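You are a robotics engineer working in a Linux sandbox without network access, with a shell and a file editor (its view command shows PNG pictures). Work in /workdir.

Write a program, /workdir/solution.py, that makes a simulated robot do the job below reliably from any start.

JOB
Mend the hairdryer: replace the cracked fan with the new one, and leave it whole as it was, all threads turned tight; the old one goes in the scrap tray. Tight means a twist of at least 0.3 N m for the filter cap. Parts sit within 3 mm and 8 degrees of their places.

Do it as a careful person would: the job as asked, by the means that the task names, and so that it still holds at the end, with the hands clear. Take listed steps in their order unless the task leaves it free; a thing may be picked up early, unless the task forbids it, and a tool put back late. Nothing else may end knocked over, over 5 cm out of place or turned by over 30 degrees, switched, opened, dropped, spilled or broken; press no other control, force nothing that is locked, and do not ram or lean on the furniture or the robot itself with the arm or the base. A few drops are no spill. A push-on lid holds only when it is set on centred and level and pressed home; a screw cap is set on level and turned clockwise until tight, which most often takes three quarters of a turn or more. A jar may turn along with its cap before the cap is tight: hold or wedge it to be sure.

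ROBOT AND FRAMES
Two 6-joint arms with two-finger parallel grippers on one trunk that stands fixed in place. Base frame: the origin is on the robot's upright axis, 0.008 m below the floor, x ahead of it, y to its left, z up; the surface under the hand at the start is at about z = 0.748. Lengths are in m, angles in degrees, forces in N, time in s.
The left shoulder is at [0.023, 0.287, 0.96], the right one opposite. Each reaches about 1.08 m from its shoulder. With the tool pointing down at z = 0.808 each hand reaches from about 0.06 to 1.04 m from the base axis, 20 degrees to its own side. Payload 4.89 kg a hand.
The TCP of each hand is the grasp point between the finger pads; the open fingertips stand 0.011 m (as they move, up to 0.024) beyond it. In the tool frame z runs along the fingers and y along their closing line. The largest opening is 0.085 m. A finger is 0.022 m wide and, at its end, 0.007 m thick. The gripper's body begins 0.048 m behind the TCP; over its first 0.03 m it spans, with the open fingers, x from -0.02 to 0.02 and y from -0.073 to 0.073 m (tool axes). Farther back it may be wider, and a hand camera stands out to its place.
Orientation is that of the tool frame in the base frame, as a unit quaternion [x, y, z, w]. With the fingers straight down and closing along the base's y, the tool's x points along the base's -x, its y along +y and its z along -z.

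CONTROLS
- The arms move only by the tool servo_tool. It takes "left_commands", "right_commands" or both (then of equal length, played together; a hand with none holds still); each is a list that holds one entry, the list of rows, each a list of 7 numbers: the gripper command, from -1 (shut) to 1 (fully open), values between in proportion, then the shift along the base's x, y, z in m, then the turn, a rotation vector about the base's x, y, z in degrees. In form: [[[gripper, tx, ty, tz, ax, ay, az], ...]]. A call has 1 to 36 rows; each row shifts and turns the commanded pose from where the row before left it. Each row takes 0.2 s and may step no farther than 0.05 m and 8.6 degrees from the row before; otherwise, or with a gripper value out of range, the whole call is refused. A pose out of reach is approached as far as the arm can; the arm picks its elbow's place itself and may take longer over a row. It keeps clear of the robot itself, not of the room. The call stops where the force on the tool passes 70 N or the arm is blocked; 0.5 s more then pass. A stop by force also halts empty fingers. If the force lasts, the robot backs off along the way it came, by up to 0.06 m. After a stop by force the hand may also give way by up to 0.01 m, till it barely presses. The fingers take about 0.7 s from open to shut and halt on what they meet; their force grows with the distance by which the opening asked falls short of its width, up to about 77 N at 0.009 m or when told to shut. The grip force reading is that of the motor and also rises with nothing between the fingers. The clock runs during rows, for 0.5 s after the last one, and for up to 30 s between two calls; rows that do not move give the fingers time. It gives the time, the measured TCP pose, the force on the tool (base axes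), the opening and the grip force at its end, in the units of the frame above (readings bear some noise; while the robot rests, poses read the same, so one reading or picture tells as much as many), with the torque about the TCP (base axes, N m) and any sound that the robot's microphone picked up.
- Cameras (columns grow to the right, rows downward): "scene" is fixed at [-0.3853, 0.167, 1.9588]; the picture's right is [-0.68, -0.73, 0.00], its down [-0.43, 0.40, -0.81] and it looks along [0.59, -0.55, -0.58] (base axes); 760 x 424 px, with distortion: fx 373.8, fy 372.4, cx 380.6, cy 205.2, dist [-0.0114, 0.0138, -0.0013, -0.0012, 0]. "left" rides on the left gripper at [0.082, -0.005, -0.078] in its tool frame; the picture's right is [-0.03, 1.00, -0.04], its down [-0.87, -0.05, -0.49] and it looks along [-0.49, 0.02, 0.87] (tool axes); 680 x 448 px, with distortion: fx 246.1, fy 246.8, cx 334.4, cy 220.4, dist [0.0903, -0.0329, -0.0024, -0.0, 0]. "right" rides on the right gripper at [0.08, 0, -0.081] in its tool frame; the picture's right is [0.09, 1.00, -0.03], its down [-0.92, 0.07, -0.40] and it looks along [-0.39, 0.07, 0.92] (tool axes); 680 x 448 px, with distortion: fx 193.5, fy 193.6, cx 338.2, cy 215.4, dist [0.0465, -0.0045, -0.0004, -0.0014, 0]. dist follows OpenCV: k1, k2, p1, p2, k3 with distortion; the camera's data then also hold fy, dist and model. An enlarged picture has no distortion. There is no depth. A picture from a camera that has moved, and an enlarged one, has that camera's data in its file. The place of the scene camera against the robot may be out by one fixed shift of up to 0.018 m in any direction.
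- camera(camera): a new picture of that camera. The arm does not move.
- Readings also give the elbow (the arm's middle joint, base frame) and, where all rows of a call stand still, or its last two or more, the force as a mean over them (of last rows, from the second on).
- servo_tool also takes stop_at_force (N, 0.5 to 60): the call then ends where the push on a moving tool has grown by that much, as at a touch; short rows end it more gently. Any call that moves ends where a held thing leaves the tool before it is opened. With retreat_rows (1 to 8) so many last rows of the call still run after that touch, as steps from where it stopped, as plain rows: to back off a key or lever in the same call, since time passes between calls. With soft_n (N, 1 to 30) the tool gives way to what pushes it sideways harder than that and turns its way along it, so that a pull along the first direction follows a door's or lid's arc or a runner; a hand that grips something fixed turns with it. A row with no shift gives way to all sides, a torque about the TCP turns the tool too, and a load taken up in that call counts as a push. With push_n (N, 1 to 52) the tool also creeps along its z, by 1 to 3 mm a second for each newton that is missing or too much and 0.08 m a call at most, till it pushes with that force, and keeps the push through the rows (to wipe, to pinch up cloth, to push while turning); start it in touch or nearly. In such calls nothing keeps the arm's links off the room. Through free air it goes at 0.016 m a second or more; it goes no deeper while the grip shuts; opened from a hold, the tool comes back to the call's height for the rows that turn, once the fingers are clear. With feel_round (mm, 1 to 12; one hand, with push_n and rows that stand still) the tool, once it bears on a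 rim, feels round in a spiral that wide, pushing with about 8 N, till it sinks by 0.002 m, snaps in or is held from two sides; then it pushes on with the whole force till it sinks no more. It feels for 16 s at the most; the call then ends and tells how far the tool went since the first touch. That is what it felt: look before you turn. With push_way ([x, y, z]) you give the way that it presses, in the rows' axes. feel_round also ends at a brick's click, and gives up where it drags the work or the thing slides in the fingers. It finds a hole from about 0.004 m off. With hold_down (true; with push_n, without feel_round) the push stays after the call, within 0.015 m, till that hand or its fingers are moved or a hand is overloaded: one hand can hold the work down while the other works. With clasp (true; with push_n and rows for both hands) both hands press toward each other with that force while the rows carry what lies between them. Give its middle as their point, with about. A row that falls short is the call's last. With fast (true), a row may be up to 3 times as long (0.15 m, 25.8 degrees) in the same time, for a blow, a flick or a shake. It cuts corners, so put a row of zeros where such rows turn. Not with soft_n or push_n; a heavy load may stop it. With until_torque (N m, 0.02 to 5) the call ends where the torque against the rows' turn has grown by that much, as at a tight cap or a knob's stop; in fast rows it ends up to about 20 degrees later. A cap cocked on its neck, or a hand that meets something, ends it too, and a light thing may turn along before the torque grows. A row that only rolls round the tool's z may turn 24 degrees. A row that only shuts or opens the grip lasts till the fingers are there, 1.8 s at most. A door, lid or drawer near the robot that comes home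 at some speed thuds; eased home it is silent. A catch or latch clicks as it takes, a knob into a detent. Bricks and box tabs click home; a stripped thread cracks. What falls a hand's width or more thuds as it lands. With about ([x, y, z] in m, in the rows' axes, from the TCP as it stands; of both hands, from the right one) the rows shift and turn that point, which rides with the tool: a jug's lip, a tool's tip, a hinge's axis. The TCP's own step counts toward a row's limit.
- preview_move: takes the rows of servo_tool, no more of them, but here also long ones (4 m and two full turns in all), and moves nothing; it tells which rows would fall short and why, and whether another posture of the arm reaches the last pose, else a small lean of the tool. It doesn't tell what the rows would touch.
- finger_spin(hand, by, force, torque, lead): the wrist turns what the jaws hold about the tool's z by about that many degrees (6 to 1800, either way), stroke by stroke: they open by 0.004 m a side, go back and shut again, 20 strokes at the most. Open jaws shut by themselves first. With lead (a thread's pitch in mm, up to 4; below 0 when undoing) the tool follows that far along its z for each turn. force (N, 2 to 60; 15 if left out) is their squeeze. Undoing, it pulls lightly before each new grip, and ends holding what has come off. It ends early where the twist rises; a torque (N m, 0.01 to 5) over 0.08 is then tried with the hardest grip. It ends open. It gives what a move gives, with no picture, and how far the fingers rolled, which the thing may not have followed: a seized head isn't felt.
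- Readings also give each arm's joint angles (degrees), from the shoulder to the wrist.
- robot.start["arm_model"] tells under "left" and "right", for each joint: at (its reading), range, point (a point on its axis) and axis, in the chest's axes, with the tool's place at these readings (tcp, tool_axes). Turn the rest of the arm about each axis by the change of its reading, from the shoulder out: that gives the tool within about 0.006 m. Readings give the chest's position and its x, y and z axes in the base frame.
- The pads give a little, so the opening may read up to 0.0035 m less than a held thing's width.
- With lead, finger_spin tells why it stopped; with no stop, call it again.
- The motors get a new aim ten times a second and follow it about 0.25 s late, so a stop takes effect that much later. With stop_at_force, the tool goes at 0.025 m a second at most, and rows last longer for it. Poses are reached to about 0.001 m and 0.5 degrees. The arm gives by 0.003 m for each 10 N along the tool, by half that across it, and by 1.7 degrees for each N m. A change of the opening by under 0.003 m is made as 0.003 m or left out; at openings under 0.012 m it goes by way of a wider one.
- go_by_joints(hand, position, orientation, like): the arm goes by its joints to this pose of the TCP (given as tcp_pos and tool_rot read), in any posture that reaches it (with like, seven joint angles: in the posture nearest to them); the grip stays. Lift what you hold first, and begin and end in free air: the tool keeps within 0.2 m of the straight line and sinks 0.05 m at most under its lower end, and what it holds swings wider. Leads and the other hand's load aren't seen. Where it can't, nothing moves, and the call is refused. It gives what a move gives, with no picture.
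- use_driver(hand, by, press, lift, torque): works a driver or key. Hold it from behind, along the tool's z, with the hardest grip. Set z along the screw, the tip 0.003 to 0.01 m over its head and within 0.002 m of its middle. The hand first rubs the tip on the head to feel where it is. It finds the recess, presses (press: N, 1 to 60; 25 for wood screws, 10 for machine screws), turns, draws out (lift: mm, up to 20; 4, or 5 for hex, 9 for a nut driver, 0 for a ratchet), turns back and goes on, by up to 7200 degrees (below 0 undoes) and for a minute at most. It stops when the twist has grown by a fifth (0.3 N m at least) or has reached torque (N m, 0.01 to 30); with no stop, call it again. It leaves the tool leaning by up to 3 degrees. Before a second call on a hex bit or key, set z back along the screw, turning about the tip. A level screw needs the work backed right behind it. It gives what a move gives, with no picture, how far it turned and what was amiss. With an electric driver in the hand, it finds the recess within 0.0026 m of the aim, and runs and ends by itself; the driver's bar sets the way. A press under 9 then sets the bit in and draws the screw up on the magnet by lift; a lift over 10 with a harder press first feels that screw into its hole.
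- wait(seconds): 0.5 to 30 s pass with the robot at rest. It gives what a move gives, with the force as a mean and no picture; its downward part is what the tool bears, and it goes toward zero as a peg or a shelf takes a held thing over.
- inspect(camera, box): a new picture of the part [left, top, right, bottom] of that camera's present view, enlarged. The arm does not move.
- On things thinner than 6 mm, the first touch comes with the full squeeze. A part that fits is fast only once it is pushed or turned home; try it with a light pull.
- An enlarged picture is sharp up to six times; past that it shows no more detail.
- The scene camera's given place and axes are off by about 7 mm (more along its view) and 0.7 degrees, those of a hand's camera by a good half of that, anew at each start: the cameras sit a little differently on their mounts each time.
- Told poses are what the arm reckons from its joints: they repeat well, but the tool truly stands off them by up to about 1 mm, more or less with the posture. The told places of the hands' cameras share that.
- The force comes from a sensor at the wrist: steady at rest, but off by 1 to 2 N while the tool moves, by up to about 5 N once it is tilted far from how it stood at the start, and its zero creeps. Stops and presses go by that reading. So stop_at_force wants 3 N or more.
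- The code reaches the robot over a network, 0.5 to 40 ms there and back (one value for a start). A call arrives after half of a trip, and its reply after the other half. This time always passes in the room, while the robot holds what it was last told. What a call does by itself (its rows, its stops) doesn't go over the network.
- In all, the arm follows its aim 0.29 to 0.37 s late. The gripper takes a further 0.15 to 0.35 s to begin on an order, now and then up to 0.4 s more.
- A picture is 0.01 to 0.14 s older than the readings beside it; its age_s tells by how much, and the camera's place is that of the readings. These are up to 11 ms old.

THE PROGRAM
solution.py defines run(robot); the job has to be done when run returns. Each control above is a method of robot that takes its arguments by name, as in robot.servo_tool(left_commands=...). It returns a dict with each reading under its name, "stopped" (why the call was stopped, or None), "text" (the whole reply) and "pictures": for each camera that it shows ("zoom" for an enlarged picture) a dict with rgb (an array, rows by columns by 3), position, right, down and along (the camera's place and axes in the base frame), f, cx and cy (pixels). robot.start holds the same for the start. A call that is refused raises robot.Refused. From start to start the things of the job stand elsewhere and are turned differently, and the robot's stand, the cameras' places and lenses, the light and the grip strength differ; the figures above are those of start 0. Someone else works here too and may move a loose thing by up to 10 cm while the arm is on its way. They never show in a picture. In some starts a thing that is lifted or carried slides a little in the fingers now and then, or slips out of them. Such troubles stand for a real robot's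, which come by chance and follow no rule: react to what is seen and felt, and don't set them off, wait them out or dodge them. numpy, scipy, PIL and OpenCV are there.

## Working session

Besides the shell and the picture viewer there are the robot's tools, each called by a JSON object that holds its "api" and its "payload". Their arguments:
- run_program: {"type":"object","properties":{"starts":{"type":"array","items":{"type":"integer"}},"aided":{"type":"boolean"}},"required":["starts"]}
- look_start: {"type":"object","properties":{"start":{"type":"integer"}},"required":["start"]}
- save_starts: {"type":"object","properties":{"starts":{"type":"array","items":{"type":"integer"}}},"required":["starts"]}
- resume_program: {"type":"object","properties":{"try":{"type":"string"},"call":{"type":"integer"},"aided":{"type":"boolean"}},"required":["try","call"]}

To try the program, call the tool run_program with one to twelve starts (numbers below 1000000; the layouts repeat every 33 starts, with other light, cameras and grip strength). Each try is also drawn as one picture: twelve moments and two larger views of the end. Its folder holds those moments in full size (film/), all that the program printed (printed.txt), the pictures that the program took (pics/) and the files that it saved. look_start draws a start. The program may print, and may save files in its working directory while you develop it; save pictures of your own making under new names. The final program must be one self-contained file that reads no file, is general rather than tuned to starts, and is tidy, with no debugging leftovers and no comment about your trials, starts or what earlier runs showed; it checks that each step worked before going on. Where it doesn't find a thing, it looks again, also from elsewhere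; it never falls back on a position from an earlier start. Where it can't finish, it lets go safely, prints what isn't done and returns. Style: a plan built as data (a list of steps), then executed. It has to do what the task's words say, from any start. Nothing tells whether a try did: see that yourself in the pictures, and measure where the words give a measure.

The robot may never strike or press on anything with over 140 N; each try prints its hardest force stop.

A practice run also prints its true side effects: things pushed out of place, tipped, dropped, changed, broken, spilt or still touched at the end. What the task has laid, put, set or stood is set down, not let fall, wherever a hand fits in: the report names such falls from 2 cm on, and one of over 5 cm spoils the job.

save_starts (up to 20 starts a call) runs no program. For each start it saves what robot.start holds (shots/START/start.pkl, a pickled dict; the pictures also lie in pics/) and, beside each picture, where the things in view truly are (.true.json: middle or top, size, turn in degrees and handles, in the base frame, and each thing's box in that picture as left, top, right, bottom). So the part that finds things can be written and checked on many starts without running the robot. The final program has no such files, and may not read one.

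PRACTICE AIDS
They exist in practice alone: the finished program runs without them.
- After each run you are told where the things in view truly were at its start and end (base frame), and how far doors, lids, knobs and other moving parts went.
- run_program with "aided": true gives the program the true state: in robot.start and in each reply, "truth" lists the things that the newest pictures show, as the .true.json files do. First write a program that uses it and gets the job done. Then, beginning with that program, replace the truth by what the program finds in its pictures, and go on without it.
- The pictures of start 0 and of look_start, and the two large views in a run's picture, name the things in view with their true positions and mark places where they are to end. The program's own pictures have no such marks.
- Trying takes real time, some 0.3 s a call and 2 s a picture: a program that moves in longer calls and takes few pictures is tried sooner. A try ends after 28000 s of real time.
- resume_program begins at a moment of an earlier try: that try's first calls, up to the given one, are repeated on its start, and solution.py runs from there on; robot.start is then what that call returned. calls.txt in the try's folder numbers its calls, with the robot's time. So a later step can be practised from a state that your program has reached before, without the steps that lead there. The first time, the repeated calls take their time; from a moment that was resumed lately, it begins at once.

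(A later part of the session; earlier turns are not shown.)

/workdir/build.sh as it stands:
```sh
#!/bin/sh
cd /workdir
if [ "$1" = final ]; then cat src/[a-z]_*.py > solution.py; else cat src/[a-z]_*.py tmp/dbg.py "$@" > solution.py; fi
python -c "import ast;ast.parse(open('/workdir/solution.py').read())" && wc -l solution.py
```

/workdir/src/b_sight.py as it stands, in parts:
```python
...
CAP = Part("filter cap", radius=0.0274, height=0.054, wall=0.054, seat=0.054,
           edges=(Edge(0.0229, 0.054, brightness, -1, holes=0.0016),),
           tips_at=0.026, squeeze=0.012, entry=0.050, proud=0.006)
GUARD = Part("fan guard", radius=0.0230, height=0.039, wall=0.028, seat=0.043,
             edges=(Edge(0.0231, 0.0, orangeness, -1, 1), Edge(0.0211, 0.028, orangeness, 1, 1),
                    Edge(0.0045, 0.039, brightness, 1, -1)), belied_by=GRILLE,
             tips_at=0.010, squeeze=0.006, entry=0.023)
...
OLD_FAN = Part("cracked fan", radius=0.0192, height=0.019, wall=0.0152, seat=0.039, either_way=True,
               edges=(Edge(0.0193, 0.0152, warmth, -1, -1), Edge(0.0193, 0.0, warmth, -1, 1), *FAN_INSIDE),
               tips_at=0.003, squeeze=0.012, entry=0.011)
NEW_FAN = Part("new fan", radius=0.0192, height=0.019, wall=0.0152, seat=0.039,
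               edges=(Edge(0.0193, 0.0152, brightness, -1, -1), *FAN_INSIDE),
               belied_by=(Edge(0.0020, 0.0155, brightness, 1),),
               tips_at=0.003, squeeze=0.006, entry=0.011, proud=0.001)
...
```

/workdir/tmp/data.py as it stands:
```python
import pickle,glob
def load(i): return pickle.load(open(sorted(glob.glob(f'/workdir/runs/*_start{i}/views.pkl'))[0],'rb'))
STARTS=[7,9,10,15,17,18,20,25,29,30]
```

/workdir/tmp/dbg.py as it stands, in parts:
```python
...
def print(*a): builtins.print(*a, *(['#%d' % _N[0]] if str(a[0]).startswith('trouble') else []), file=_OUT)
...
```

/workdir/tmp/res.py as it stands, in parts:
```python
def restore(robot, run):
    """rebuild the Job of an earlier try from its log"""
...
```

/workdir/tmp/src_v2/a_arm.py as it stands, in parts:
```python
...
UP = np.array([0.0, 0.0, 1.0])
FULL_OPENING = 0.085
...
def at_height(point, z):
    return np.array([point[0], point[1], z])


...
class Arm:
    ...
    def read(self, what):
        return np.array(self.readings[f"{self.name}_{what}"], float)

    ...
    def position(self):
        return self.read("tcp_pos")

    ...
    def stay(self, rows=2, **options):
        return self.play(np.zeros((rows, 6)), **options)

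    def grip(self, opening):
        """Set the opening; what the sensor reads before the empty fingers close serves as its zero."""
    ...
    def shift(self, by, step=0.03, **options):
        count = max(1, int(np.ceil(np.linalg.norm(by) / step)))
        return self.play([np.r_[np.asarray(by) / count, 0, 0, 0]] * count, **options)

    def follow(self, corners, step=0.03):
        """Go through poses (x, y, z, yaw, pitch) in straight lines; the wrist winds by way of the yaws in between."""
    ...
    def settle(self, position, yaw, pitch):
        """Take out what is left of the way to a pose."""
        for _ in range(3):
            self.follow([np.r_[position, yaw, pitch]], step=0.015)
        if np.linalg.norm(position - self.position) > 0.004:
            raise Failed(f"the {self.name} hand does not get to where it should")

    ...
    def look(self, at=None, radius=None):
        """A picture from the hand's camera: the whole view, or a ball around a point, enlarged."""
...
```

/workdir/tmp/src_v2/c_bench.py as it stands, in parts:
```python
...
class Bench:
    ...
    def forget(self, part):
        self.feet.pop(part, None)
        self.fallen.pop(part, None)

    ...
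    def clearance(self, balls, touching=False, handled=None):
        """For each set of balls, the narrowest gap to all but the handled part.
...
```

```bash
cd /workdir && sed -n 331,640p src/e_job.py; cat tmp/dbg.py; cat tmp/sm.sh; cat tmp/res.py
```

```text
            pose = self.planner.pose(arm, pitch, goals + rest, hold.middle, hold.width + JAW_PLAY, liking,
                                     arm.yaw - arm.bearing(arm.position), swing=swing, touching=at_dryer)
            if pose:
                return replace(pose, aim=pose.aim - rest)
        return None

    def carry(self, arm, goals, liking=0.0):
        """Bring the held part over the best of the goals. Gives the pose that sets it there, or None."""
        above = 0.008 + (self.bench.scale * arm.holds.part.entry if self.bench.at_dryer(goals) else TRAY_RIM)
        pose = self.placing(arm, goals, liking)
        for _ in range(3):
            if pose:
                self.go(pose, above)
            if not (pose and self.see_in_hand(arm)):
                break
            pose = self.placing(arm, pose.aim)
        return pose

    def bring(self, part, goals, liking=0.0):
        """Get the part over one of the goals; by way of the table where that takes another grip or the other hand."""
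        for _ in range(6):
            arm = self.take(part, goals, liking)
            pose = self.carry(arm, goals, liking)
            if pose:
                return pose
            self.park(arm)
        raise Failed(f"no hand can bring the {part.name} to its place")

    def lower(self, pose):
        """Lower the held part till it bears on something; how far above the pose the hand then is."""
        arm = pose.arm
        arm.settle(at_height(pose.position, arm.position[2]), pose.yaw, pose.pitch)
        if not arm.touch_down(arm.position[2] - pose.position[2] + 0.012):
            raise Failed(f"the {arm.holds.part.name} met nothing to stand on")
        return arm.position[2] - pose.position[2]

    def open_jaws(self, arm):
        hold, arm.holds = arm.holds, None
        arm.grip(hold.width + JAW_PLAY)

    def release(self, arm):
        part = arm.holds.part
        self.open_jaws(arm)
        arm.shift(self.clear_height(part) * UP, step=0.01)

    def set_down(self, pose):
        """Set the held part down on the table or in the tray, and see it there."""
        bench, arm, hold = self.bench, pose.arm, pose.arm.holds
        if abs(self.lower(pose)) > 0.012:
            bench.bare &= apart(bench.grid.points(0.0), pose.aim) > 0.04
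            raise Failed(f"something is in the way where the {hold.part.name} was to stand")
        axis = arm.axes @ hold.axis
        self.release(arm)
        if tilt_of(axis) > 45.0:
            self.examine(hold.part, pose.aim, axis)
            return
        seen = self.locate(arm, hold.part, pose.aim, 0.025)
        if seen is None:
            self.search(hold.part, pose.aim)
        else:
            bench.note(hold.part, seen)

    def park(self, arm):
        part = arm.holds.part
        self.set_down(best_of([self.carry(arm, *self.planner.parking_places(part))], f"set the {part.name} down"))

    def reunite(self):
        """Put the lint filter back on the guard's peg, after a fall has parted them."""
        bench = self.bench
        self.put_aside(FILTER)
        self.put_aside(BARE_GUARD)
        foot = bench.feet[BARE_GUARD]
        self.seat_part(FILTER, foot + bench.scale * BARE_GUARD.wall * UP)
        bench.forget(BARE_GUARD)
        bench.note(GUARD, foot)

    def seat_part(self, part, seat):
        """Put a part into its seat, feeling round for that while it comes to rest too high."""
        pose = self.bring(part, seat)
        arm = pose.arm
        for offset in (np.zeros(3), *0.0018 * heading(np.arange(0.0, 720.0, 144.0))):
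            pose = replace(pose, position=seat + offset - tool_axes(pose.yaw, pose.pitch) @ arm.holds.foot)
            too_high = self.lower(pose) > SEAT_PLAY
            if too_high and not self.see_in_hand(arm):
                arm.stay(5, push_n=10, feel_round=2, push_way=[0, 0, -1])
                too_high = arm.position[2] - pose.position[2] > SEAT_PLAY
                arm.shift(0.001 * UP)
            if not too_high:
                self.release(arm)
                return
            arm.shift(0.004 * UP, step=0.002)
        raise Failed(f"the {part.name} does not go into its seat")

    def let_go(self):
        """After a setback: set down what the hands hold, take them clear, and trust no fallen part's place."""
        if self.bench is None:
            return
        for arm in sorted(self.arms, key=lambda arm: arm.holds is not None):
            with suppress(*self.troubles):
                if arm.holds and arm.holds.part in self.bench.feet:
                    self.open_jaws(arm)
                if arm.position[2] < SURVEY_HEIGHT - 0.08:
                    arm.shift(0.05 * UP, step=0.01)
            for _ in range(3):
                with suppress(*self.troubles):
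                    if arm.holds:
                        self.park(arm)
            with suppress(*self.troubles):
                if arm.holds and arm.touch_down(arm.position[2] - self.bench.table_z):
                    self.release(arm)
        for part in list(self.bench.fallen):
            self.bench.forget(part)
        with suppress(*self.troubles):
            self.stand_clear()

    # ---- steps

    def cap_stroke(self):
        """The poses at both ends of a turning stroke on the cap, the lower yaw first, and the angle between them."""
        foot, point = self.bench.seat(CAP) + CAP.proud / 2 * UP, self.grasp_point(CAP, 0.0)
        low, high = max((self.planner.stroke(arm, foot, point, self.width(CAP) + JAW_PLAY) for arm in self.arms),
                        key=lambda ends: ends[0].score)
        if np.isinf(low.score):
            raise Failed("no hand has room to turn the filter cap")
        return low, high, high.yaw - low.yaw

    def unscrew(self):
        """Turn the cap anticlockwise, stroke by stroke, till it comes away."""
        if not self.bench.on_dryer(CAP):
            return
        start, _, angle = self.cap_stroke()
        arm = start.arm
        self.go_over(start, CAP)
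        for turned in np.arange(0.0, MOST_CAP_TURN, angle):
            self.close_on(start, CAP, self.bench.seat(CAP) + min(turned / 360 * THREAD_PITCH, CAP.proud) * UP)
            if arm.play([[0, 0, THREAD_PITCH * TURN_STEP / 360, 0, 0, TURN_STEP]] * round(angle / TURN_STEP))["stopped"]:
                raise Failed("the filter cap does not turn")
            if not self.is_fast(arm):
                self.bench.forget(CAP)
                return
            self.open_jaws(arm)
        raise Failed("the filter cap does not come off")

    def put_aside(self, part):
        """Get the part to stand upright on the table."""
        bench = self.bench
        for _ in range(6):
            if part in bench.feet and part not in bench.fallen and abs(bench.feet[part][2] - bench.table_z) < 0.001:
                return
            self.park(self.take(part, *self.planner.parking_places(part)))
        raise Failed(f"the {part.name} does not stand upright")

    def pull_fan(self):
        """Pull the cracked fan off its shaft while the other hand presses the dryer into its stand."""
        bench, planner = self.bench, self.planner
        if not bench.on_dryer(OLD_FAN):
            return
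        self.sight_axis(OLD_FAN)
        seat, spot = bench.seat(OLD_FAN), bench.dryer_block(0.093, HANDLE_DEPTH).top
        pairs = []
        for (puller, helper), pitch in itertools.product((self.arms, self.arms[::-1]), PITCHES):
            at_tray = self.grasp(puller, pitch, OLD_FAN, *bench.tray_places())
            for helper_pitch, turned in itertools.product((20, 30, 40, 50), (-40, 0, 40)):
                press = planner.pose(helper, helper_pitch, spot, SHUT_CORNER, 0.0, turned=turned, touching=True)
                if press:
                    balls = helper.posture(press.position, press.yaw, press.pitch, 0.0)[1][0]
                    pull = together(self.grasp(puller, pitch, OLD_FAN, seat, other_balls=balls), press)
                    if pull:
                        pairs.append((pull.score + (0.2 * at_tray.score if at_tray else -0.002), pull, press))
        if not pairs:
            raise Failed("the two hands have no room at the hairdryer")
        _, pull, press = max(pairs, key=lambda pair: pair[0])
        press.arm.grip(0.0)
        pull.arm.grip(self.width(OLD_FAN) + JAW_PLAY)
        self.go(press, above=0.015)
        if not press.arm.touch_down(0.025) or abs(press.arm.point(SHUT_CORNER)[2] - spot[2]) > 0.008:
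            raise Failed("the fingertips did not find the hairdryer's handle")
        press.arm.stay(10, push_n=44, push_way=[0, 0, -1], hold_down=True)
        planner.travel(pull, above=0.03)
        self.close_on(pull, OLD_FAN, seat)
        stuck = pull.arm.shift(0.04 * UP, step=0.001, stop_at_force=60)["stopped"]
        pull.arm.stay(3)
        if stuck or pull.arm.force[2] - pull.arm.free_force[2] < -3.0:
            pull.arm.settle(pull.position, pull.yaw, pull.pitch)
            raise Failed("the cracked fan does not come off")
        bench.forget(OLD_FAN)
        press.arm.shift(0.022 * UP, step=0.01)

    def scrap(self):
        """Lay the cracked fan in the tray."""
        bench = self.bench
        self.set_down(self.bring(OLD_FAN, *bench.tray_places()))
        self.sight_tray()
        if OLD_FAN not in bench.feet or bench.tray.outside(bench.middle(OLD_FAN)) > -0.012:
            raise Failed("the cracked fan is not in the scrap tray")

    def fit(self, part, onto):
        """Put a part on the dryer."""
        self.sight_axis(onto)
        seat = self.bench.seat(part) + part.proud * UP
        self.seat_part(part, seat)
        self.bench.note(part, seat)

    def check_height(self, part):
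        """Feel that the part is all the way down."""
        top = self.bench.seat(part) + self.bench.scale * part.height * UP
        if abs(self.feel_height(top) - top[2]) > 0.0015:
            raise Failed(f"the {part.name} is not at the height that it had")

    def press_fan(self):
        """Press the new fan's hub with shut fingertips till it snaps on, and try it with a light pull."""
        self.sight_axis(NEW_FAN)
        seat = self.bench.seat(NEW_FAN)
        hub = seat + self.bench.scale * NEW_FAN.height * UP
        arm = self.touch(hub)
        if abs(arm.point(SHUT_TIP)[2] - hub[2]) > 0.004:
            raise Failed("the new fan's hub is not where it should be")
        for _ in range(30):
            heard = arm.play([[0, 0, -0.002, 0, 0, 0]] + [np.zeros(6)] * 3).get("heard")
            if "snap" in str(heard) or arm.force[2] - arm.free_force[2] > 58.0:
                break
        arm.shift(0.035 * UP, step=0.01)
        pose = best_of([self.grasp(arm, 0, NEW_FAN, seat)], "try the new fan")
        self.go_over(pose, NEW_FAN)
        self.close_on(pose, NEW_FAN, seat)
        if not self.is_fast(arm):
            raise Failed("the new fan is still loose")
        self.release(arm)

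    def tighten(self):
        """Run the cap down its thread, then turn it on in small steps till the wrist feels the full twist."""
        _, start, angle = self.cap_stroke()
        arm, seat = start.arm, self.bench.seat(CAP)
        self.go_over(start, CAP)
        for _ in np.arange(0.0, MOST_CAP_TURN, angle):
            self.close_on(start, CAP, seat)
            stroke = [[0, 0, 0, 0, 0, -TURN_STEP / 3]] * round(3 * angle / TURN_STEP)
            if arm.play(stroke, push_n=4, until_torque=0.15)["stopped"]:
                self.open_jaws(arm)
                self.close_on(start, CAP, seat)
                for _ in range(90):
                    arm.play([[0, 0, 0, 0, 0, -0.5]] + [np.zeros(6)] * 2)
                    if arm.twist > CAP_TWIST:
                        print(f"the filter cap took a twist of {arm.twist:.2f} N m")
                        self.release(arm)
                        return
            self.open_jaws(arm)
        raise Failed("the filter cap does not get tight")

    def stand_clear(self):
        for arm in sorted(self.arms, key=lambda arm: -arm.position[2]):
            self.retire(arm)


@dataclass(frozen=True)
class Step:
    what: str
    action: object
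    parts: tuple = ()
    remedy: tuple = ()      # steps to go through anew before it is tried again


UNSCREW = Step("unscrew the filter cap", Job.unscrew)
CAP_ASIDE = Step("put the filter cap aside", Job.put_aside, (CAP,))
GUARD_ASIDE = Step("put the fan guard aside, with the lint filter on it", Job.put_aside, (GUARD,))
SIGHT_TRAY = Step("see where the scrap tray is", Job.sight_tray)
FAN_ASIDE = Step("put the new fan aside", Job.put_aside, (NEW_FAN,))
FAN_ON = Step("put the new fan on the shaft", Job.fit, (NEW_FAN, MOTOR))
GUARD_ON = Step("put the fan guard and the lint filter back", Job.fit, (GUARD, NEW_FAN))
CAP_ON = Step("set the filter cap on its thread", Job.fit, (CAP, GUARD))

PLAN = [
    Step("look the bench over", Job.survey),
    Step("measure the hairdryer", Job.measure),
    Step("find the new fan", Job.find, (NEW_FAN,)),
    UNSCREW,
    CAP_ASIDE,
    GUARD_ASIDE,
    SIGHT_TRAY,
    Step("pull the cracked fan off", Job.pull_fan),
    Step("lay the cracked fan in the scrap tray", Job.scrap, remedy=(SIGHT_TRAY,)),
    FAN_ON,
    Step("press the new fan home", Job.press_fan, remedy=(FAN_ASIDE, FAN_ON)),
    GUARD_ON,
    Step("feel that guard and filter are seated", Job.check_height, (GUARD,), remedy=(GUARD_ASIDE, GUARD_ON)),
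    CAP_ON,
    Step("screw the filter cap tight", Job.tighten, remedy=(UNSCREW, CAP_ASIDE, CAP_ON)),
    Step("feel that the filter cap is home", Job.check_height, (CAP,)),
    Step("take the hands clear", Job.stand_clear),
]


def run(robot):
    job, to_do, setbacks = Job(robot), list(PLAN), Counter()
    while to_do and max(setbacks.values(), default=0) < TRIES:
        step = to_do[0]
        print(step.what)
        try:
            step.action(job, *step.parts)
            to_do.pop(0)
        except job.troubles as trouble:
            print(f"trouble: {trouble}")
            job.let_go()
            setbacks[step] += 1
            to_do[:0] = step.remedy
    for step in to_do:
        print(f"not done: {step.what}")
    if not to_do:
        print("the hairdryer is mended")


# ---- development only
import pickle, time as _t, traceback, builtins, io
np.set_printoptions(precision=1, suppress=True, linewidth=200)
_LOG = []; _TH = {}; _N = [0]; _JOB = []
class _Robot:
    def __init__(s, r): s._r = r; s.start = r.start; s.Refused = r.Refused; s._note(r.start)
    def _note(s, rep):
        t = rep.get('truth')
        for x in (t or []):
            o = _TH.get(x['name']); held = [a.holds.part.name for a in (_JOB[0].arms if _JOB else []) if a.holds]
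            if any('guard' in h for h in held): held += ['lint filter', 'fan guard']
            if o and 'centre' in x and 'centre' in o and any(k in x['name'] for k in ('fan','filter','tray','hairdryer')) and x['name'] not in held and np.linalg.norm(np.subtract(x['centre'], o['centre'])) > 0.008:
                print('      #%d MOVED' % _N[0], x['name'], o['centre'], '->', x['centre'], 'tilt', x['tilt'])
            if 'centre' in x: _TH[x['name']] = x
        s.last_truth = t
    def __getattr__(s, n):
        f = getattr(s._r, n)
        def g(**k):
            rep = f(**k); _N[0] += 1; s._note(rep)
            ex = {a: b for a, b in rep.items() if not a.startswith(('left', 'right', 'chest', 'text', 'pictures', 'truth', 'time', 'stopped'))}
            st = rep.get('stopped')
            if n == 'servo_tool' and ex or (st and 'force on the tool changed' not in st):
                h = 'left' if 'left_commands' in k else 'right'
                print('      #%d' % _N[0], {a: b for a, b in k.items() if 'commands' not in a}, st and st[:70], ex, rep.get(h + '_contact_force'), rep.get(h + '_torque'))
            return rep
        return g
def _tname(part): return {'bare fan guard': 'fan guard'}.get(part.name, part.name)
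def _true(part):
    x = _TH.get(_tname(part))
    return (at_height(x['centre'], x['foot_top_z'][0]), x['tilt']) if x else (np.full(3, np.nan), None)
def _wrap(cls, name, after):
    f = getattr(cls, name)
    def g(self, *a, **k):
        r = f(self, *a, **k); after(self, r, *a, **k); return r
    setattr(cls, name, g)
def _look(arm, v, at=None, radius=None):
    _LOG.append(dict(n=_N[0], pic=dict(v.picture), hand=arm.name, p=arm.position, axes=arm.axes, w=arm.opening, at=at, radius=radius, truth=arm.robot.last_truth,
                     shift=arm.camera_shift, turn=arm.camera_turn, holds=arm.holds and arm.holds.part.name,
                     feet=bool(_JOB) and {p.name: f for p, f in _JOB[0].bench.feet.items()},
                     tag=[f.name for f in traceback.extract_stack()[:-2] if f.name not in ('overview', 'g') and f.name[0] != '<'][-1]))
_wrap(Arm, 'look', _look)
def _loc(job, r, arm, part, near, within, *a, **k):
    if 'part' not in _LOG[-1]: _LOG[-1].update(part=part.name, near=near, within=within)
    print('    #%d locate' % _N[0], arm.name, part.name, within, None if r is None else 'vs guess %s vs truth %s' % ((r - near) * 1e3, (r - _true(part)[0]) * 1e3))
_wrap(Job, 'locate', _loc)
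_sih = Job.see_in_hand
def _see(job, arm):
    h = arm.holds; f0 = h.foot.copy(); p0 = h.pitch; n = len(_LOG); r = _sih(job, arm)
    if len(_LOG) > n: _LOG[-1].update(part=h.part.name, near=arm.point(f0))
    print('    #%d in hand' % _N[0], h.part.name, 'SLID %s %.0f' % ((h.foot - f0) * 1e3, h.pitch - p0) if r else '', 'vs truth', (arm.point(h.foot) - _true(h.part)[0]) * 1e3, _true(h.part)[1])
    return r
Job.see_in_hand = _see
_wrap(Planner, 'travel', lambda p, r, pose, above=0: pose.aim is not None and print('    #%d travel' % _N[0], pose.arm.name, (pose.aim - p.bench.top) * 1e3, 'yaw %.0f pitch %.0f score %.1f' % (pose.yaw, pose.pitch, pose.score * 1e3)))
_wrap(Job, 'lower', lambda j, r, pose: print('    #%d lower %.1f' % (_N[0], r * 1e3), pose.arm.force))
_wrap(Job, 'feel_height', lambda j, r, aims, *a: print('    #%d felt %.1f' % (_N[0], (r - np.atleast_2d(aims)[0, 2]) * 1e3)))
_wrap(Job, 'is_fast', lambda j, r, arm: print('    #%d fast' % _N[0], r))
_wrap(Job, 'close_on', lambda j, r, pose, part, *a: print('    #%d close' % _N[0], part.name, 'w %.1f of %.1f' % (pose.arm.opening * 1e3, j.width(part) * 1e3), pose.arm.read('grasp_force'), pose.arm.force - pose.arm.free_force))
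def _mb(j, r, top, tz):
    _JOB[:] = [j]
    t = _TH.get('filter cap')
    print('    bench', top * 1e3, 'table %.1f scale %.3f heading %.1f' % (tz * 1e3, j.bench.scale, j.bench.heading), t and (t['centre'], t['foot_top_z']), _TH.get('new fan', {}).get('foot_top_z'))
_wrap(Job, 'map_bench', _mb)
_run = run
_OUT = io.StringIO()
def print(*a): builtins.print(*a, *(['#%d' % _N[0]] if str(a[0]).startswith('trouble') else []), file=_OUT)
def _save():
    open('log.txt', 'w').write(_OUT.getvalue())
    for v in _LOG: v['pic']['rgb'] = cv2.imencode('.png', np.asarray(v['pic']['rgb']))[1]
    b = _JOB and _JOB[0].bench
    pickle.dump(dict(views=_LOG, bench=b and dict(top=b.top, table_z=b.table_z, scale=b.scale, heading=b.heading)), open('log.pkl', 'wb'))
def run(robot):
    t0 = _t.process_time()
    try:
        _run(_Robot(robot))
    except Exception:
        print(traceback.format_exc()[-900:])
    finally:
        print('calls', _N[0], 'cpu %.0f' % (_t.process_time() - t0))
        _save()
def _ex(j, r, part, ground, *a):
    p = BARE_GUARD if BARE_GUARD in j.bench.feet and part is GUARD else part; x = _TH.get(_tname(part), {})
    print('    #%d examine' % _N[0], part.name, (ground - j.bench.top) * 1e3, r and (p.name, 'tilt %.0f' % tilt_of(j.bench.fallen.get(p, UP)), 'vs truth', (j.bench.middle(p) - x.get('centre', 0)) * 1e3), x.get('tilt'))
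_wrap(Job, 'examine', _ex)
_ff = fit_fallen
def fit_fallen(*a):
    r = _ff(*a); print('      outline match %.2f in %d views' % (r.match, len(a[0]))); return r
#!/bin/sh
# summary of a run's logs
for d in /workdir/runs/$1_start*; do echo "== $(basename $d) $(tail -2 $d/log.txt | tr '\n' ' ') felt: $(grep ' felt ' $d/log.txt | awk '{printf "%s ",$3}') $(grep -o 'twist of [0-9.]*' $d/log.txt)" | cut -c1-200; grep -E "${3:-MOVED|SLID|trouble|Error|leant|thud|crack'}" $d/log.txt | grep -v 'test drop' | tr -s ' ' | cut -c1-150 | head -${2:-6}; done


def restore(robot, run):
    """rebuild the Job of an earlier try from its log"""
    robot = _Robot(robot); d = pickle.load(open(f'/workdir/runs/{run}/log.pkl', 'rb'))
    st = pickle.load(open('/workdir/shots/0/start.pkl', 'rb'))
    robot.start.setdefault('arm_model', st['arm_model'])
    robot.start['pictures'] = {n: robot.camera(camera=n)['pictures'][n] for n in ('left', 'right')}
    job = Job(robot); arms = {a.name: a for a in job.arms}
    for v in d['views']:
        a = arms[v['hand']]; a.camera_shift, a.camera_turn = v['shift'], v['turn']
        if v['tag'] == 'survey' and len(job.views) < 12:
            v['pic']['rgb'] = cv2.imdecode(v['pic']['rgb'], 1); w = View(v['pic'], a); w.tcp, w.tool, w.opening = v['p'], v['axes'], v['w']; job.views.append(w)
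        for x in v['truth'] or []: _TH.setdefault(x['name'], x)
    job.map_bench(d['bench']['top'], d['bench']['table_z'])
    job.near_arm = min(job.arms, key=lambda arm: apart(arm.shoulder, job.bench.top))
    for a in job.arms: a.asked_opening = a.opening
    for p in (CAP, GUARD, OLD_FAN, NEW_FAN):
        if np.isfinite(_true(p)[0][0]): job.bench.feet[p] = _true(p)[0]
    return job
def experiment(f):
    def run(robot):
        try: f(robot)
        except Exception: print(traceback.format_exc()[-900:])
        _save()
    return run
```

```bash
cd /workdir && grep -n "" runs/034_start63/log.txt | sed -n '/put the new fan on the shaft/,+30p' | cut -c1-200 | head -50; grep bench runs/034_start63/log.txt; ls runs/034_start63; sed -n 380,395p runs/034_start63/calls.txt | cut -c1-300
```

```text
66:put the new fan on the shaft
67:    #376 travel left [  0.    0.  -39.5] yaw -23 pitch 0 score 44.2
68:    #377 locate left motor 0.01 vs guess [-0.1 -0.4  0. ] vs truth [nan nan nan]
69:    #387 travel left [  48.7   70.8 -182.8] yaw -105 pitch 0 score 0.1
70:    #388 locate left new fan 0.025 vs guess [-0.2  0.4  0. ] vs truth [-0.  -0.9  0.2]
71:trouble: the fingers met something beside the new fan #390
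72:put the new fan on the shaft
73:    #408 travel left [  0.    0.  -39.5] yaw -23 pitch 0 score 44.2
74:    #410 locate left motor 0.01 vs guess [ 0.1 -0.2  0. ] vs truth [nan nan nan]
75:    #418 travel left [  48.6   70.9 -182.8] yaw -105 pitch 0 score 0.1
76:    #419 locate left new fan 0.025 vs guess [-0.   0.2  0. ] vs truth [ 0.2 -1.   0.2]
77:trouble: the fingers met something beside the new fan #420
78:put the new fan on the shaft
79:    #435 travel left [  0.    0.  -39.5] yaw -23 pitch 0 score 44.2
80:    #437 locate left motor 0.01 vs guess [-0.3  0.   0. ] vs truth [nan nan nan]
81:    #444 travel left [  48.9   70.9 -182.8] yaw -105 pitch 0 score 0.1
82:    #445 locate left new fan 0.025 vs guess [-0.1  0.   0. ] vs truth [ 0.1 -1.2  0.2]
83:trouble: the fingers met something beside the new fan #449
84:put the new fan on the shaft
85:    #461 travel left [  0.    0.  -39.5] yaw -23 pitch 0 score 44.2
86:    #463 locate left motor 0.01 vs guess [ 0.1 -0.1  0. ] vs truth [nan nan nan]
87:    #470 travel left [  48.8   71.  -182.8] yaw -105 pitch 0 score 0.1
88:    #471 locate left new fan 0.025 vs guess [-0.2  0.3  0. ] vs truth [ 0.  -0.9  0.2]
89:trouble: the fingers met something beside the new fan #475
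90:put the new fan on the shaft
91:    #486 travel left [  0.    0.  -39.5] yaw -23 pitch 0 score 44.2
92:    #488 locate left motor 0.01 vs guess [-0.1 -0.2  0. ] vs truth [nan nan nan]
93:    #494 travel left [  48.8   71.2 -182.8] yaw -105 pitch 0 score 0.1
94:    #495 locate left new fan 0.025 vs guess [-0.1  0.2  0. ] vs truth [ 0.1 -1.1  0.2]
95:trouble: the fingers met something beside the new fan #499
96:not done: put the new fan on the shaft
look the bench over
    bench [808.  104.9 909. ] table 727.4 scale 1.020 heading 3.0 ([0.805, 0.105, 0.888], [0.861, 0.916]) [0.733, 0.752]
    bench [805.4 104.9 916. ] table 733.2 scale 1.027 heading 2.5 ([0.805, 0.105, 0.888], [0.861, 0.916]) [0.733, 0.752]
calls.txt
film
film.png
log.pkl
log.txt
pics
printed.txt
solution.py
380 532.7 s servo_tool
381 533.5 s servo_tool
382 534.4 s servo_tool
383 537.6 s servo_tool
384 539.2 s servo_tool
385 540.0 s servo_tool
386 540.9 s servo_tool
387 541.7 s servo_tool
388 541.7 s inspect
389 542.9 s servo_tool
390 547.4 s servo_tool
391 549.1 s servo_tool
392 549.9 s servo_tool
393 550.7 s servo_tool
394 551.6 s servo_tool
395 552.6 s servo_tool
```

```bash
cd /workdir && grep -n "" runs/034_start37/log.txt | sed -n '/unscrew the filter cap/,/put the fan guard aside/p' | cut -c1-220 | tail -32; cat tmp/off.py; cat tmp/show.py; cat tmp/ed.py
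```

```text
21:unscrew the filter cap
22:    #146 travel right [  0.    0.  -51.1] yaw -34 pitch 0 score -40.7
23:    #153 close filter cap w 54.4 of 54.9 42.5 [0.  0.  0.7]
24:    #157 fast True
25:    #168 close filter cap w 54.7 of 54.9 42.4 [ 0.1 -0.2  0.4]
26:    #172 fast True
27:    #183 close filter cap w 54.1 of 54.9 39.2 [-0.1 -0.2  1. ]
28:    #187 fast True
29:    #198 close filter cap w 54.4 of 54.9 41.1 [0.1 0.  0.5]
30:    #202 fast True
31:    #213 close filter cap w 54.7 of 54.9 42.1 [-0.1 -0.1  0.4]
32:    #219 fast False
33:put the filter cap aside
34:      #223 MOVED cordless hairdryer [0.838, -0.136, 0.827] -> [0.838, -0.136, 0.899] tilt 0
35:      #224 MOVED cordless hairdryer [0.838, -0.136, 0.899] -> [0.838, -0.136, 0.827] tilt 0
36:    #228 travel right [-110.    85.  -178.3] yaw 95 pitch 0 score 24.1
37:    #229 in hand filter cap SLID [-0.2  0.   0.4] 0 vs truth [ 0.4 -0.9 -0.3] 0
38:    #233 travel right [-110.    85.  -178.3] yaw 91 pitch 0 score 24.1
39:    #234 in hand filter cap  vs truth [ 0.4  0.  -0.4] 0
40:    #235 lower 0.3 [-0.4  0.2 -0.1]
41:    #238 locate right filter cap 0.025 vs guess [-0.7  0.5  0. ] vs truth [-0.3  0.2 -0.6]
42:put the fan guard aside, with the lint filter on it
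import sys,glob,time; sys.path.insert(0,'/workdir/tmp')
from data import *
exec(compile(''.join(open(f).read() for f in sorted(glob.glob('/workdir/src/[a-z]_*.py'))),'sol','exec'))
np.set_printoptions(precision=2,suppress=True,linewidth=200)
class FA:
    def __init__(s,n): s.name=n; s.camera_shift=np.zeros(3); s.camera_turn=np.zeros(3); s.opening=0.085
def get(i):
    d=load(i); arms={n:FA(n) for n in('left','right')}; V={}
    for v in d['views']:
        a=arms[v['hand']]; a.position=v['p']; a.axes=v['axes']; a.opening=v.get('w',0.085)
        V.setdefault(v['tag'],[]).append(View(v['pic'],a))
    return V,d['truth']
def getlog(run):
    d=pickle.load(open(sorted(glob.glob(f'/workdir/runs/{run}/log.pkl'))[-1],'rb')); out=[]
    for v in d['views']:
        a=FA(v['hand']); a.position=v['p']; a.axes=v['axes']; a.opening=v['w']; a.camera_shift=v['shift']; a.camera_turn=v['turn']
        v['pic']['rgb']=cv2.imdecode(v['pic']['rgb'],1)
        w=View(v['pic'],a); w.rec=v; w.th={x['name']:x for x in v['truth'] or []}; out.append(w)
    return out,d['bench']
PARTS={p.name:p for p in globals().values() if isinstance(p,Part)}
SQ=False
def tile(v,S=360,text=None):
    im=v.rgb[::-1,::-1,::-1].astype(np.uint8) if hasattr(v,'rgb') else v
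    k=S/max(im.shape[:2]); im=cv2.resize(im,None,fx=k,fy=k,interpolation=cv2.INTER_AREA); H=S*2//3 if im.shape[0]<0.7*im.shape[1] and not SQ else S; im=im[:H,:S]; o=np.zeros((H,S,3),np.uint8); o[:im.shape[0],:im.shape[1]]=im
    cv2.putText(o,text or '%d %s'%(v.rec['n'],v.rec['tag']),(3,14),0,0.45,(0,255,255),1); return o
def sheet(ims,cols,f='/workdir/tmp/a.png'):
    ims=list(ims)
    while len(ims)%cols: ims.append(ims[0]*0)
    cv2.imwrite(f,np.vstack([np.hstack(ims[i:i+cols]) for i in range(0,len(ims),cols)]))
import types,re
def getjob(run):
    V,b=getlog(run); n=int(re.search(r'start(\d+)',run).group(1))
    st=pickle.load(open(f'/workdir/shots/{n%33}/start.pkl','rb')); job=Job(types.SimpleNamespace(start=st,Refused=KeyError))
    for a in job.arms:
        last=[v for v in V if v.rec['hand']==a.name][-1]; a.camera_shift=last.rec['shift']; a.camera_turn=last.rec['turn']
        for v in V:
            if v.rec['hand']==a.name: v.arm=a
    job.views=[v for v in V if v.rec['tag']=='survey']; job.map_bench(b['top'],b['table_z'])
    th={}
    for v in V: th.update(v.th)
    return job,V,th
import json
def shot(n):
    th={}
    for f in glob.glob(f'/workdir/shots/{n}/pics/*.true.json'):
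        d=json.load(open(f)); d=d if isinstance(d,list) else next(v for v in d.values() if isinstance(v,list))
        for x in d:
            if 'centre' in x: th[(x['name'],tuple(x['centre']))]=x
    return list(th.values())
from off import *
# show.py run first last [size]
V,b=getlog(sys.argv[1]); S=int(sys.argv[4]) if len(sys.argv)>4 else 360
sheet([tile(v,S) for v in V if int(sys.argv[2])<=v.rec['n']<=int(sys.argv[3])],1600//S)
import re
def sub(path,old,new):
    s=open(path).read(); assert s.count(old)==1,(s.count(old),old[:60]); open(path,'w').write(s.replace(old,new))
def redef(path,name,new):
    """replace a top-level def/class, or a method (name starts with a dot)"""
    s=open(path).read()
    if name.startswith('.'):
        m=re.search(r'^(    @\w+\n)?    def '+name[1:]+r'\(.*?(?=^    def |^    @|^\S|\Z)',s,re.S|re.M); 
    else:
        m=re.search(r'^(@[^\n]+\n)?(def|class) '+name+r'\b.*?(?=^\S|\Z)',s,re.S|re.M)
    assert m,name
    tail=re.search(r'\n*\Z',m.group(0)).group(0)
    open(path,'w').write(s[:m.start()]+(new.strip('\n')+tail if new else '')+s[m.end():])
```

```bash
cd /workdir/tmp && python show.py 034_start63 388 420 520; cat ../runs/034_start63/printed.txt | tail -8 | cut -c1-250
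```

```text
(no output)
```

View /workdir/tmp/a.png

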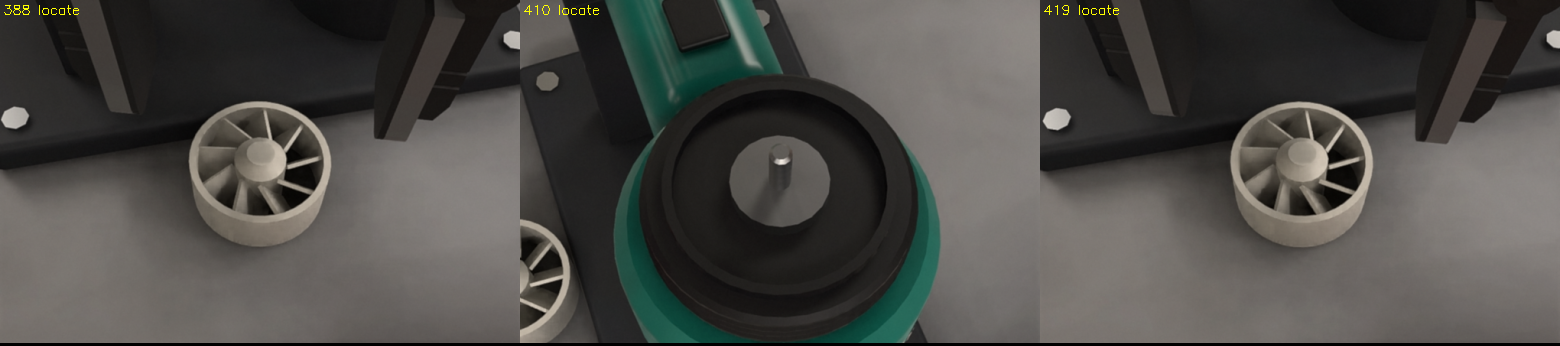

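View /workdir/runs/034_start63/film.png

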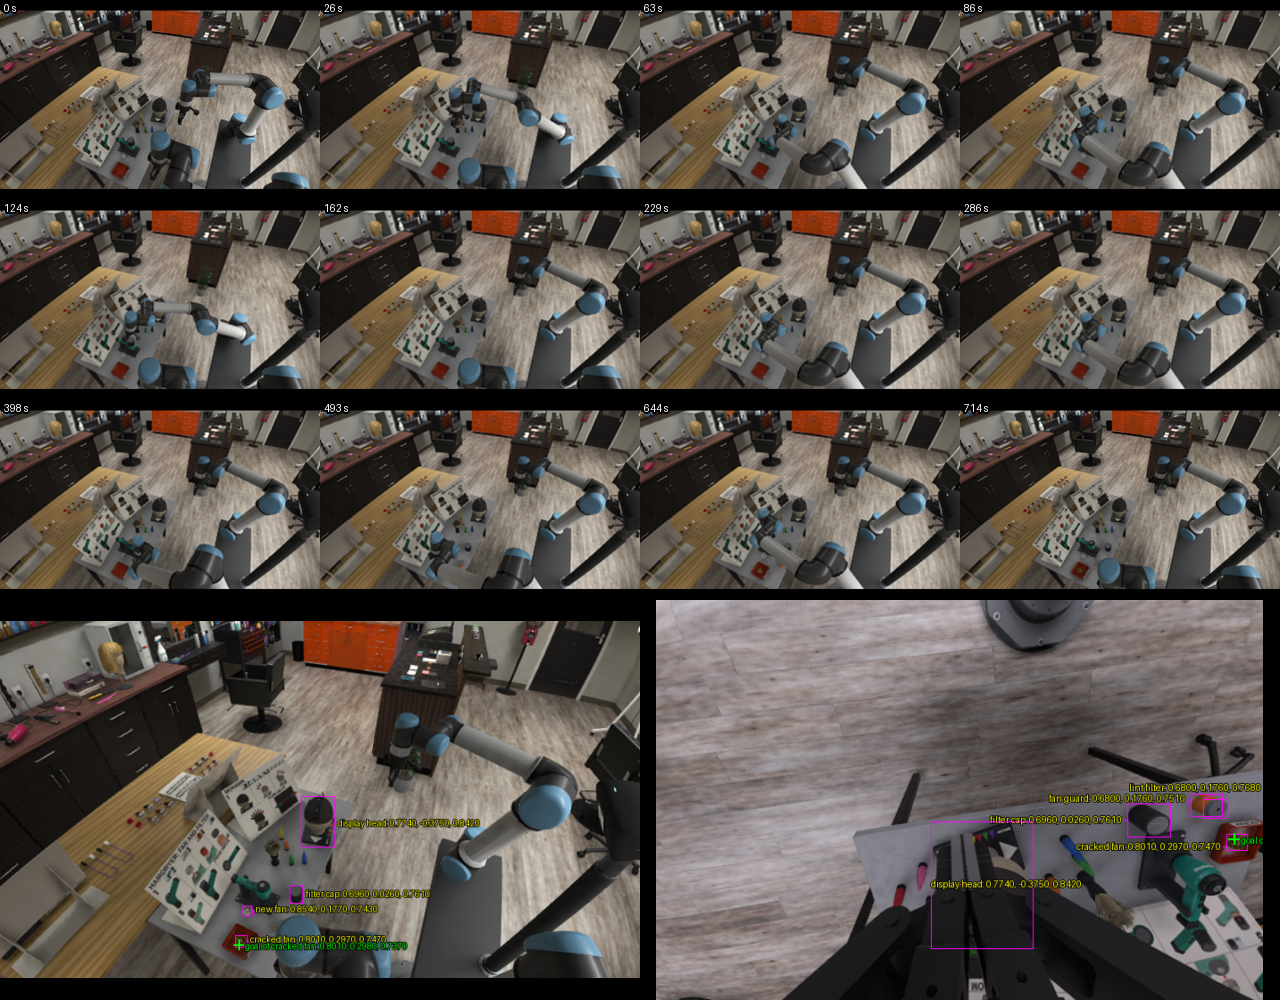

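```bash
cd /workdir && cat > tmp/e24.py <<'E'
@experiment
def run(robot):
    st = robot.start
    for k in ('left_tcp_pos','left_tool_rot','left_contact_force','left_torque','left_grip_width','stopped','left_joint angles'): builtins.print(k, st.get(k))
    job = restore(robot, '034_start63'); arm = job.arms[0]; b = job.bench
    np.set_printoptions(precision=3)
    builtins.print('over table', arm.position[2]-b.table_z, arm.yaw, arm.pitch)
    arm.stay(3); builtins.print(arm.force, arm.read('torque'))
    arm.shift(0.004*UP); arm.stay(3); f0,t0=arm.force, arm.read('torque'); builtins.print(f0,t0)
    for i in range(7):
        arm.shift(-0.001*UP); arm.stay(3); builtins.print(arm.position-b.top, arm.force-f0, arm.read('torque')-t0)
    for p in (CAP,GUARD,OLD_FAN): b.forget(p)
    balls=arm.balls
    for x in balls: builtins.print(x[:3]-b.top, x[3], b.clearance(x[None,None],handled=NEW_FAN))
    robot.inspect(camera='scene', box=[240,260,400,400])
    robot.camera(camera='right')
E
./build.sh tmp/res.py tmp/e24.py
```

```text
1831 solution.py
```

{"api": "resume_program", "payload": {"try": "034_start63", "call": 390, "aided": true}}

```text
start 63: the program ran to its end; ended at 569 s after 21 calls; force stops 0; side effects: cordless dryer is still touched; picture: runs/035_start63/film.png
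truly, at the start (base frame, m): new fan middle [0.854, 0.177, 0.743], turned 30.0 degrees; filter cap middle [0.805, 0.105, 0.888], turned -87.0 degrees; scrap tray inside top [0.801, 0.298, 0.737], turned -89.0 degrees
truly, at the end (base frame, m): fan guard middle [0.68, 0.176, 0.751], turned -86.0 degrees; lint filter middle [0.68, 0.176, 0.768], turned -87.0 degrees; new fan middle [0.854, 0.177, 0.743], turned 30.0 degrees; filter cap middle [0.696, 0.026, 0.761], turned -96.0 degrees; cracked fan middle [0.801, 0.297, 0.747], turned -15.0 degrees; scrap tray inside top [0.801, 0.298, 0.737], turned -89.0 degrees; cordless hairdryer middle [0.864, 0.109, 0.815], turned -86.0 degrees; scrap tray middle [0.801, 0.298, 0.747], turned -89.0 degrees; dryer leaflet middle [1.096, 0.146, 0.869], turned -82.0 degrees; neck duster middle [0.875, -0.092, 0.804], turned -84.0 degrees; green hair spike middle [0.801, -0.122, 0.774], turned -75.0 degrees; blue hair spike middle [0.747, -0.157, 0.779], turned -113.0 degrees; orange hair spike middle [0.866, -0.192, 0.768], turned -115.0 degrees; yellow hair spike middle [0.925, -0.241, 0.781], turned -65.0 degrees; display head middle [0.774, -0.375, 0.842], turned -75.0 degrees
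left_tcp_pos [0.8545, 0.1759, 0.7708]
left_tool_rot [0.795, 0.607, -0.002, 0.003]
left_contact_force [0.5, 1.5, 1.0]
left_torque [-0.21, 0.06, 0.0]
left_grip_width 0.0532
stopped stopped in row 20 (left hand): the force on the tool changed by as much as was asked; the commanded pose now lies on the row's line, as far along as the tool got
left_joint angles [7.7, 59.1, 0.0, 55.9, 115.0, 89.5, -97.6]
over table 0.037599808048755734 -105.27448136606141 0.3906856438288249
[0.7 1.9 1.7] [-0.31  0.07  0.05]
[0.7 1.4 0.2] [-0.2   0.1   0.01]
[ 0.048  0.072 -0.142] [0.9 0.5 0.6] [-0.06  0.13  0.  ]
[ 0.048  0.071 -0.143] [ 0.8 -0.6 -0.4] [0.11 0.1  0.02]
[ 0.048  0.071 -0.144] [ 0.3 -0.6 -0.1] [0.09 0.01 0.02]
[ 0.049  0.071 -0.145] [0.2 1.2 3.2] [-0.22  0.05 -0.01]
[ 0.049  0.07  -0.145] [-0.5  0.7  5.1] [-0.27  0.    0.  ]
[ 0.049  0.07  -0.145] [-0.2  1.   5.1] [-0.31  0.04 -0.03]
[ 0.049  0.071 -0.145] [-0.4  0.5  6. ] [-0.33  0.05 -0.03]
[ 0.02   0.078 -0.154] 0.01 [-0.01]
[ 0.077  0.063 -0.154] 0.01 [0.007]
[ 0.016  0.08  -0.135] 0.013 [-0.013]
[ 0.082  0.061 -0.135] 0.013 [0.006]
[ 0.01   0.082 -0.115] 0.018 [-0.012]
[ 0.088  0.06  -0.115] 0.018 [0.005]
[ 0.005  0.083 -0.081] 0.021 [-0.006]
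[ 0.093  0.059 -0.081] 0.021 [0.009]
[ 0.049  0.071 -0.077] 0.024 [0.007]
[ 0.072  0.154 -0.055] 0.031 [0.041]
[ 0.064  0.124 -0.026] 0.026 [0.026]
[ 0.049  0.071 -0.033] 0.042 [-0.01]
[0.049 0.072 0.005] 0.042 [0.014]
[0.049 0.072 0.045] 0.042 [0.051]
[0.049 0.072 0.085] 0.042 [0.065]
[0.049 0.073 0.12 ] 0.042 [0.072]
[-0.     0.079  0.097] 0.056 [0.085]
[-0.05   0.086  0.097] 0.062 [0.094]
[-0.041  0.152  0.097] 0.06 [0.103]
[-0.032  0.219  0.097] 0.066 [0.122]
[-0.074  0.224  0.117] 0.06 [0.166]
[-0.116  0.23   0.136] 0.054 [0.208]
[-0.158  0.236  0.156] 0.05 [0.252]
[-0.201  0.241  0.176] 0.05 [0.291]
```

```bash
cd /workdir && ls runs/035_start63/pics runs/035_start63/film | head -40; python - <<'E'
import cv2,glob,numpy as np
fs=sorted(glob.glob('/workdir/runs/035_start63/pics/*.png'))
ims=[cv2.imread(f) for f in fs if 'zoom' in f or 'left' in f][-2:]+[cv2.imread([f for f in fs if 'right' in f][-1])]
ims=[cv2.resize(i,(int(i.shape[1]*480/i.shape[0]),480)) for i in ims]
cv2.imwrite('/workdir/tmp/a.png',np.hstack(ims))
E
```

```text
runs/035_start63/film:
00_0s.png
01_26s.png
02_56s.png
03_80s.png
04_104s.png
05_132s.png
06_182s.png
07_229s.png
08_286s.png
09_358s.png
10_467s.png
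11_569s.png

runs/035_start63/pics:
438_left.json
438_left.png
439_right.json
439_right.png
457_zoom.json
457_zoom.png
458_right.json
458_right.png
```

View /workdir/tmp/a.png

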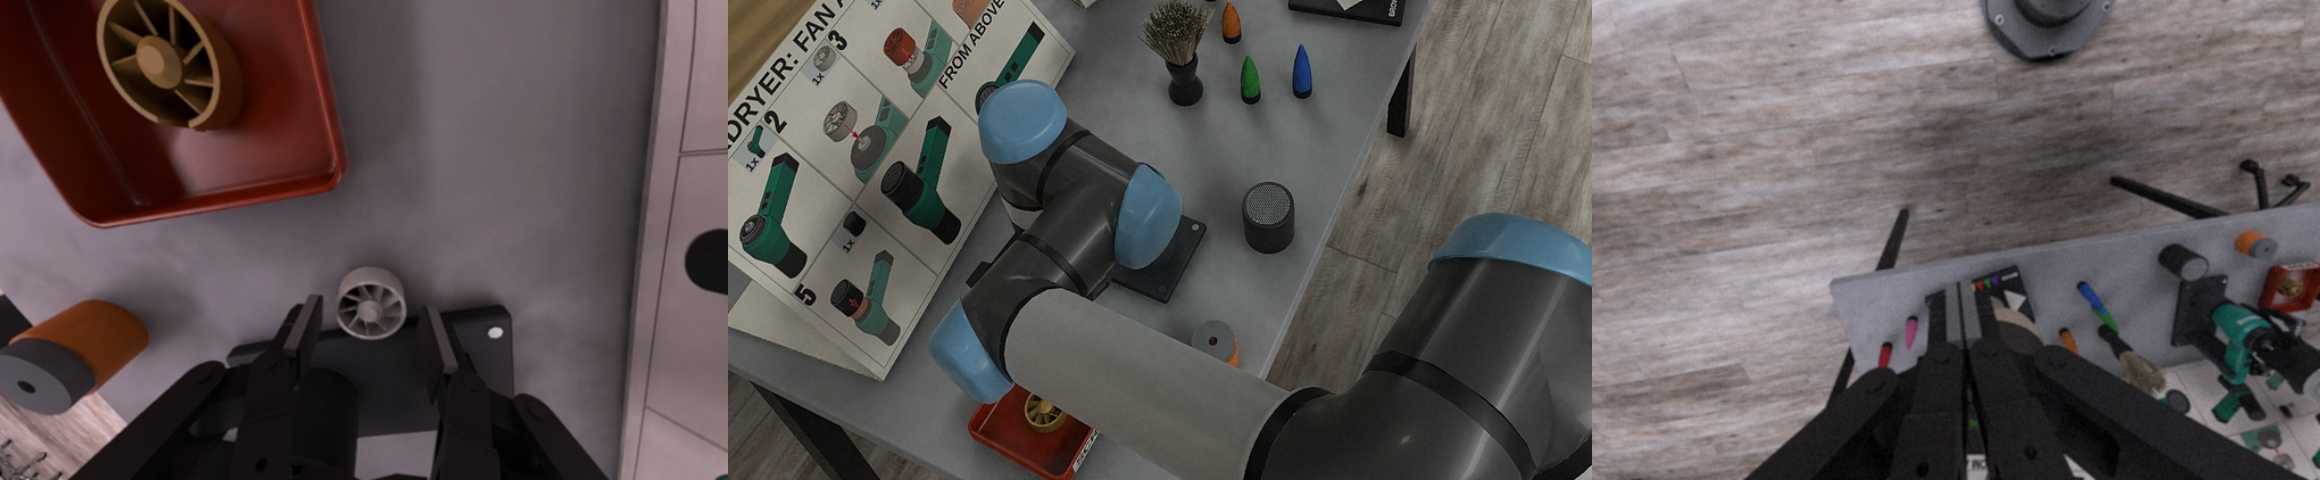

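```bash
cd /workdir && cat > tmp/e24.py <<'E'
@experiment
def run(robot):
    job = restore(robot, '034_start63'); arm = job.arms[0]; b = job.bench
    np.set_printoptions(precision=1)
    arm.shift(0.17*UP)
    P = lambda x, y, h: at_height(b.top, b.table_z) + [x, y, h]
    arm.follow([np.r_[P(-0.12, 0, 0.21), 0, 0]])
    for yaw in (0, 25, -25):
        arm.settle(P(-0.115, 0, 0.1), yaw, 0)
        for h in (0.075, 0.06, 0.05, 0.043, 0.036, 0.03, 0.024):
            arm.settle(P(-0.115, 0, h), yaw, 0)
            r = arm.shift(np.array([0.062, 0, 0]), step=0.001, stop_at_force=4)
            builtins.print(yaw, h, 'x %.1f' % ((arm.position - b.top)[0]*1e3), bool(r['stopped']), arm.force)
            arm.settle(P(-0.115, 0, h), yaw, 0)
    arm.settle(P(-0.115, 0, 0.25), 0, 0)
    arm.follow([np.r_[0.55, 0.1, 1.0, 0, 0]])
    o = job.arms[1]; o.grip(FULL_OPENING)
    o.follow([np.r_[0.55, -0.2, 1.15, 90, 0], np.r_[0.55, -0.12, 1.13, 90, 50]])
    o.look()
E
./build.sh tmp/res.py tmp/e24.py
```

```text
1834 solution.py
```

{"api": "resume_program", "payload": {"try": "034_start63", "call": 390, "aided": true}}

```text
start 63: the program ran to its end; ended at 649 s after 53 calls; force stops 0; side effects: dryer cap is still touched; picture: runs/036_start63/film.png
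truly, at the start (base frame, m): new fan middle [0.854, 0.177, 0.743], turned 30.0 degrees; filter cap middle [0.805, 0.105, 0.888], turned -87.0 degrees; scrap tray inside top [0.801, 0.298, 0.737], turned -89.0 degrees
truly, at the end (base frame, m): fan guard middle [0.68, 0.176, 0.751], turned -86.0 degrees; lint filter middle [0.68, 0.176, 0.768], turned -87.0 degrees; new fan middle [0.854, 0.177, 0.743], turned 30.0 degrees; filter cap middle [0.697, 0.024, 0.761], turned -97.0 degrees; cracked fan middle [0.801, 0.297, 0.747], turned -15.0 degrees; scrap tray inside top [0.801, 0.298, 0.737], turned -89.0 degrees; cordless hairdryer middle [0.865, 0.109, 0.815], turned -87.0 degrees; scrap tray middle [0.801, 0.298, 0.747], turned -89.0 degrees; green hair spike middle [0.801, -0.122, 0.774], turned -75.0 degrees; blue hair spike middle [0.747, -0.157, 0.779], turned -113.0 degrees; neck duster middle [0.875, -0.092, 0.804], turned -84.0 degrees; orange hair spike middle [0.866, -0.192, 0.768], turned -115.0 degrees; dryer leaflet middle [1.096, 0.146, 0.869], turned -82.0 degrees; yellow hair spike middle [0.925, -0.241, 0.781], turned -65.0 degrees; display head middle [0.774, -0.375, 0.842], turned -75.0 degrees
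0 0.075 x -53.0 False [1.1 1.4 0.6]
0 0.06 x -53.3 False [-2.2  2.2 -0.5]
0 0.05 x -76.2 True [-1.4  1.4 -0.7]
0 0.043 x -81.6 True [-0.2  1.1  0.3]
0 0.036 x -83.7 True [-2.1  1.8 -0.1]
0 0.03 x -114.2 True [ 0.4  1.3 -0.2]
```

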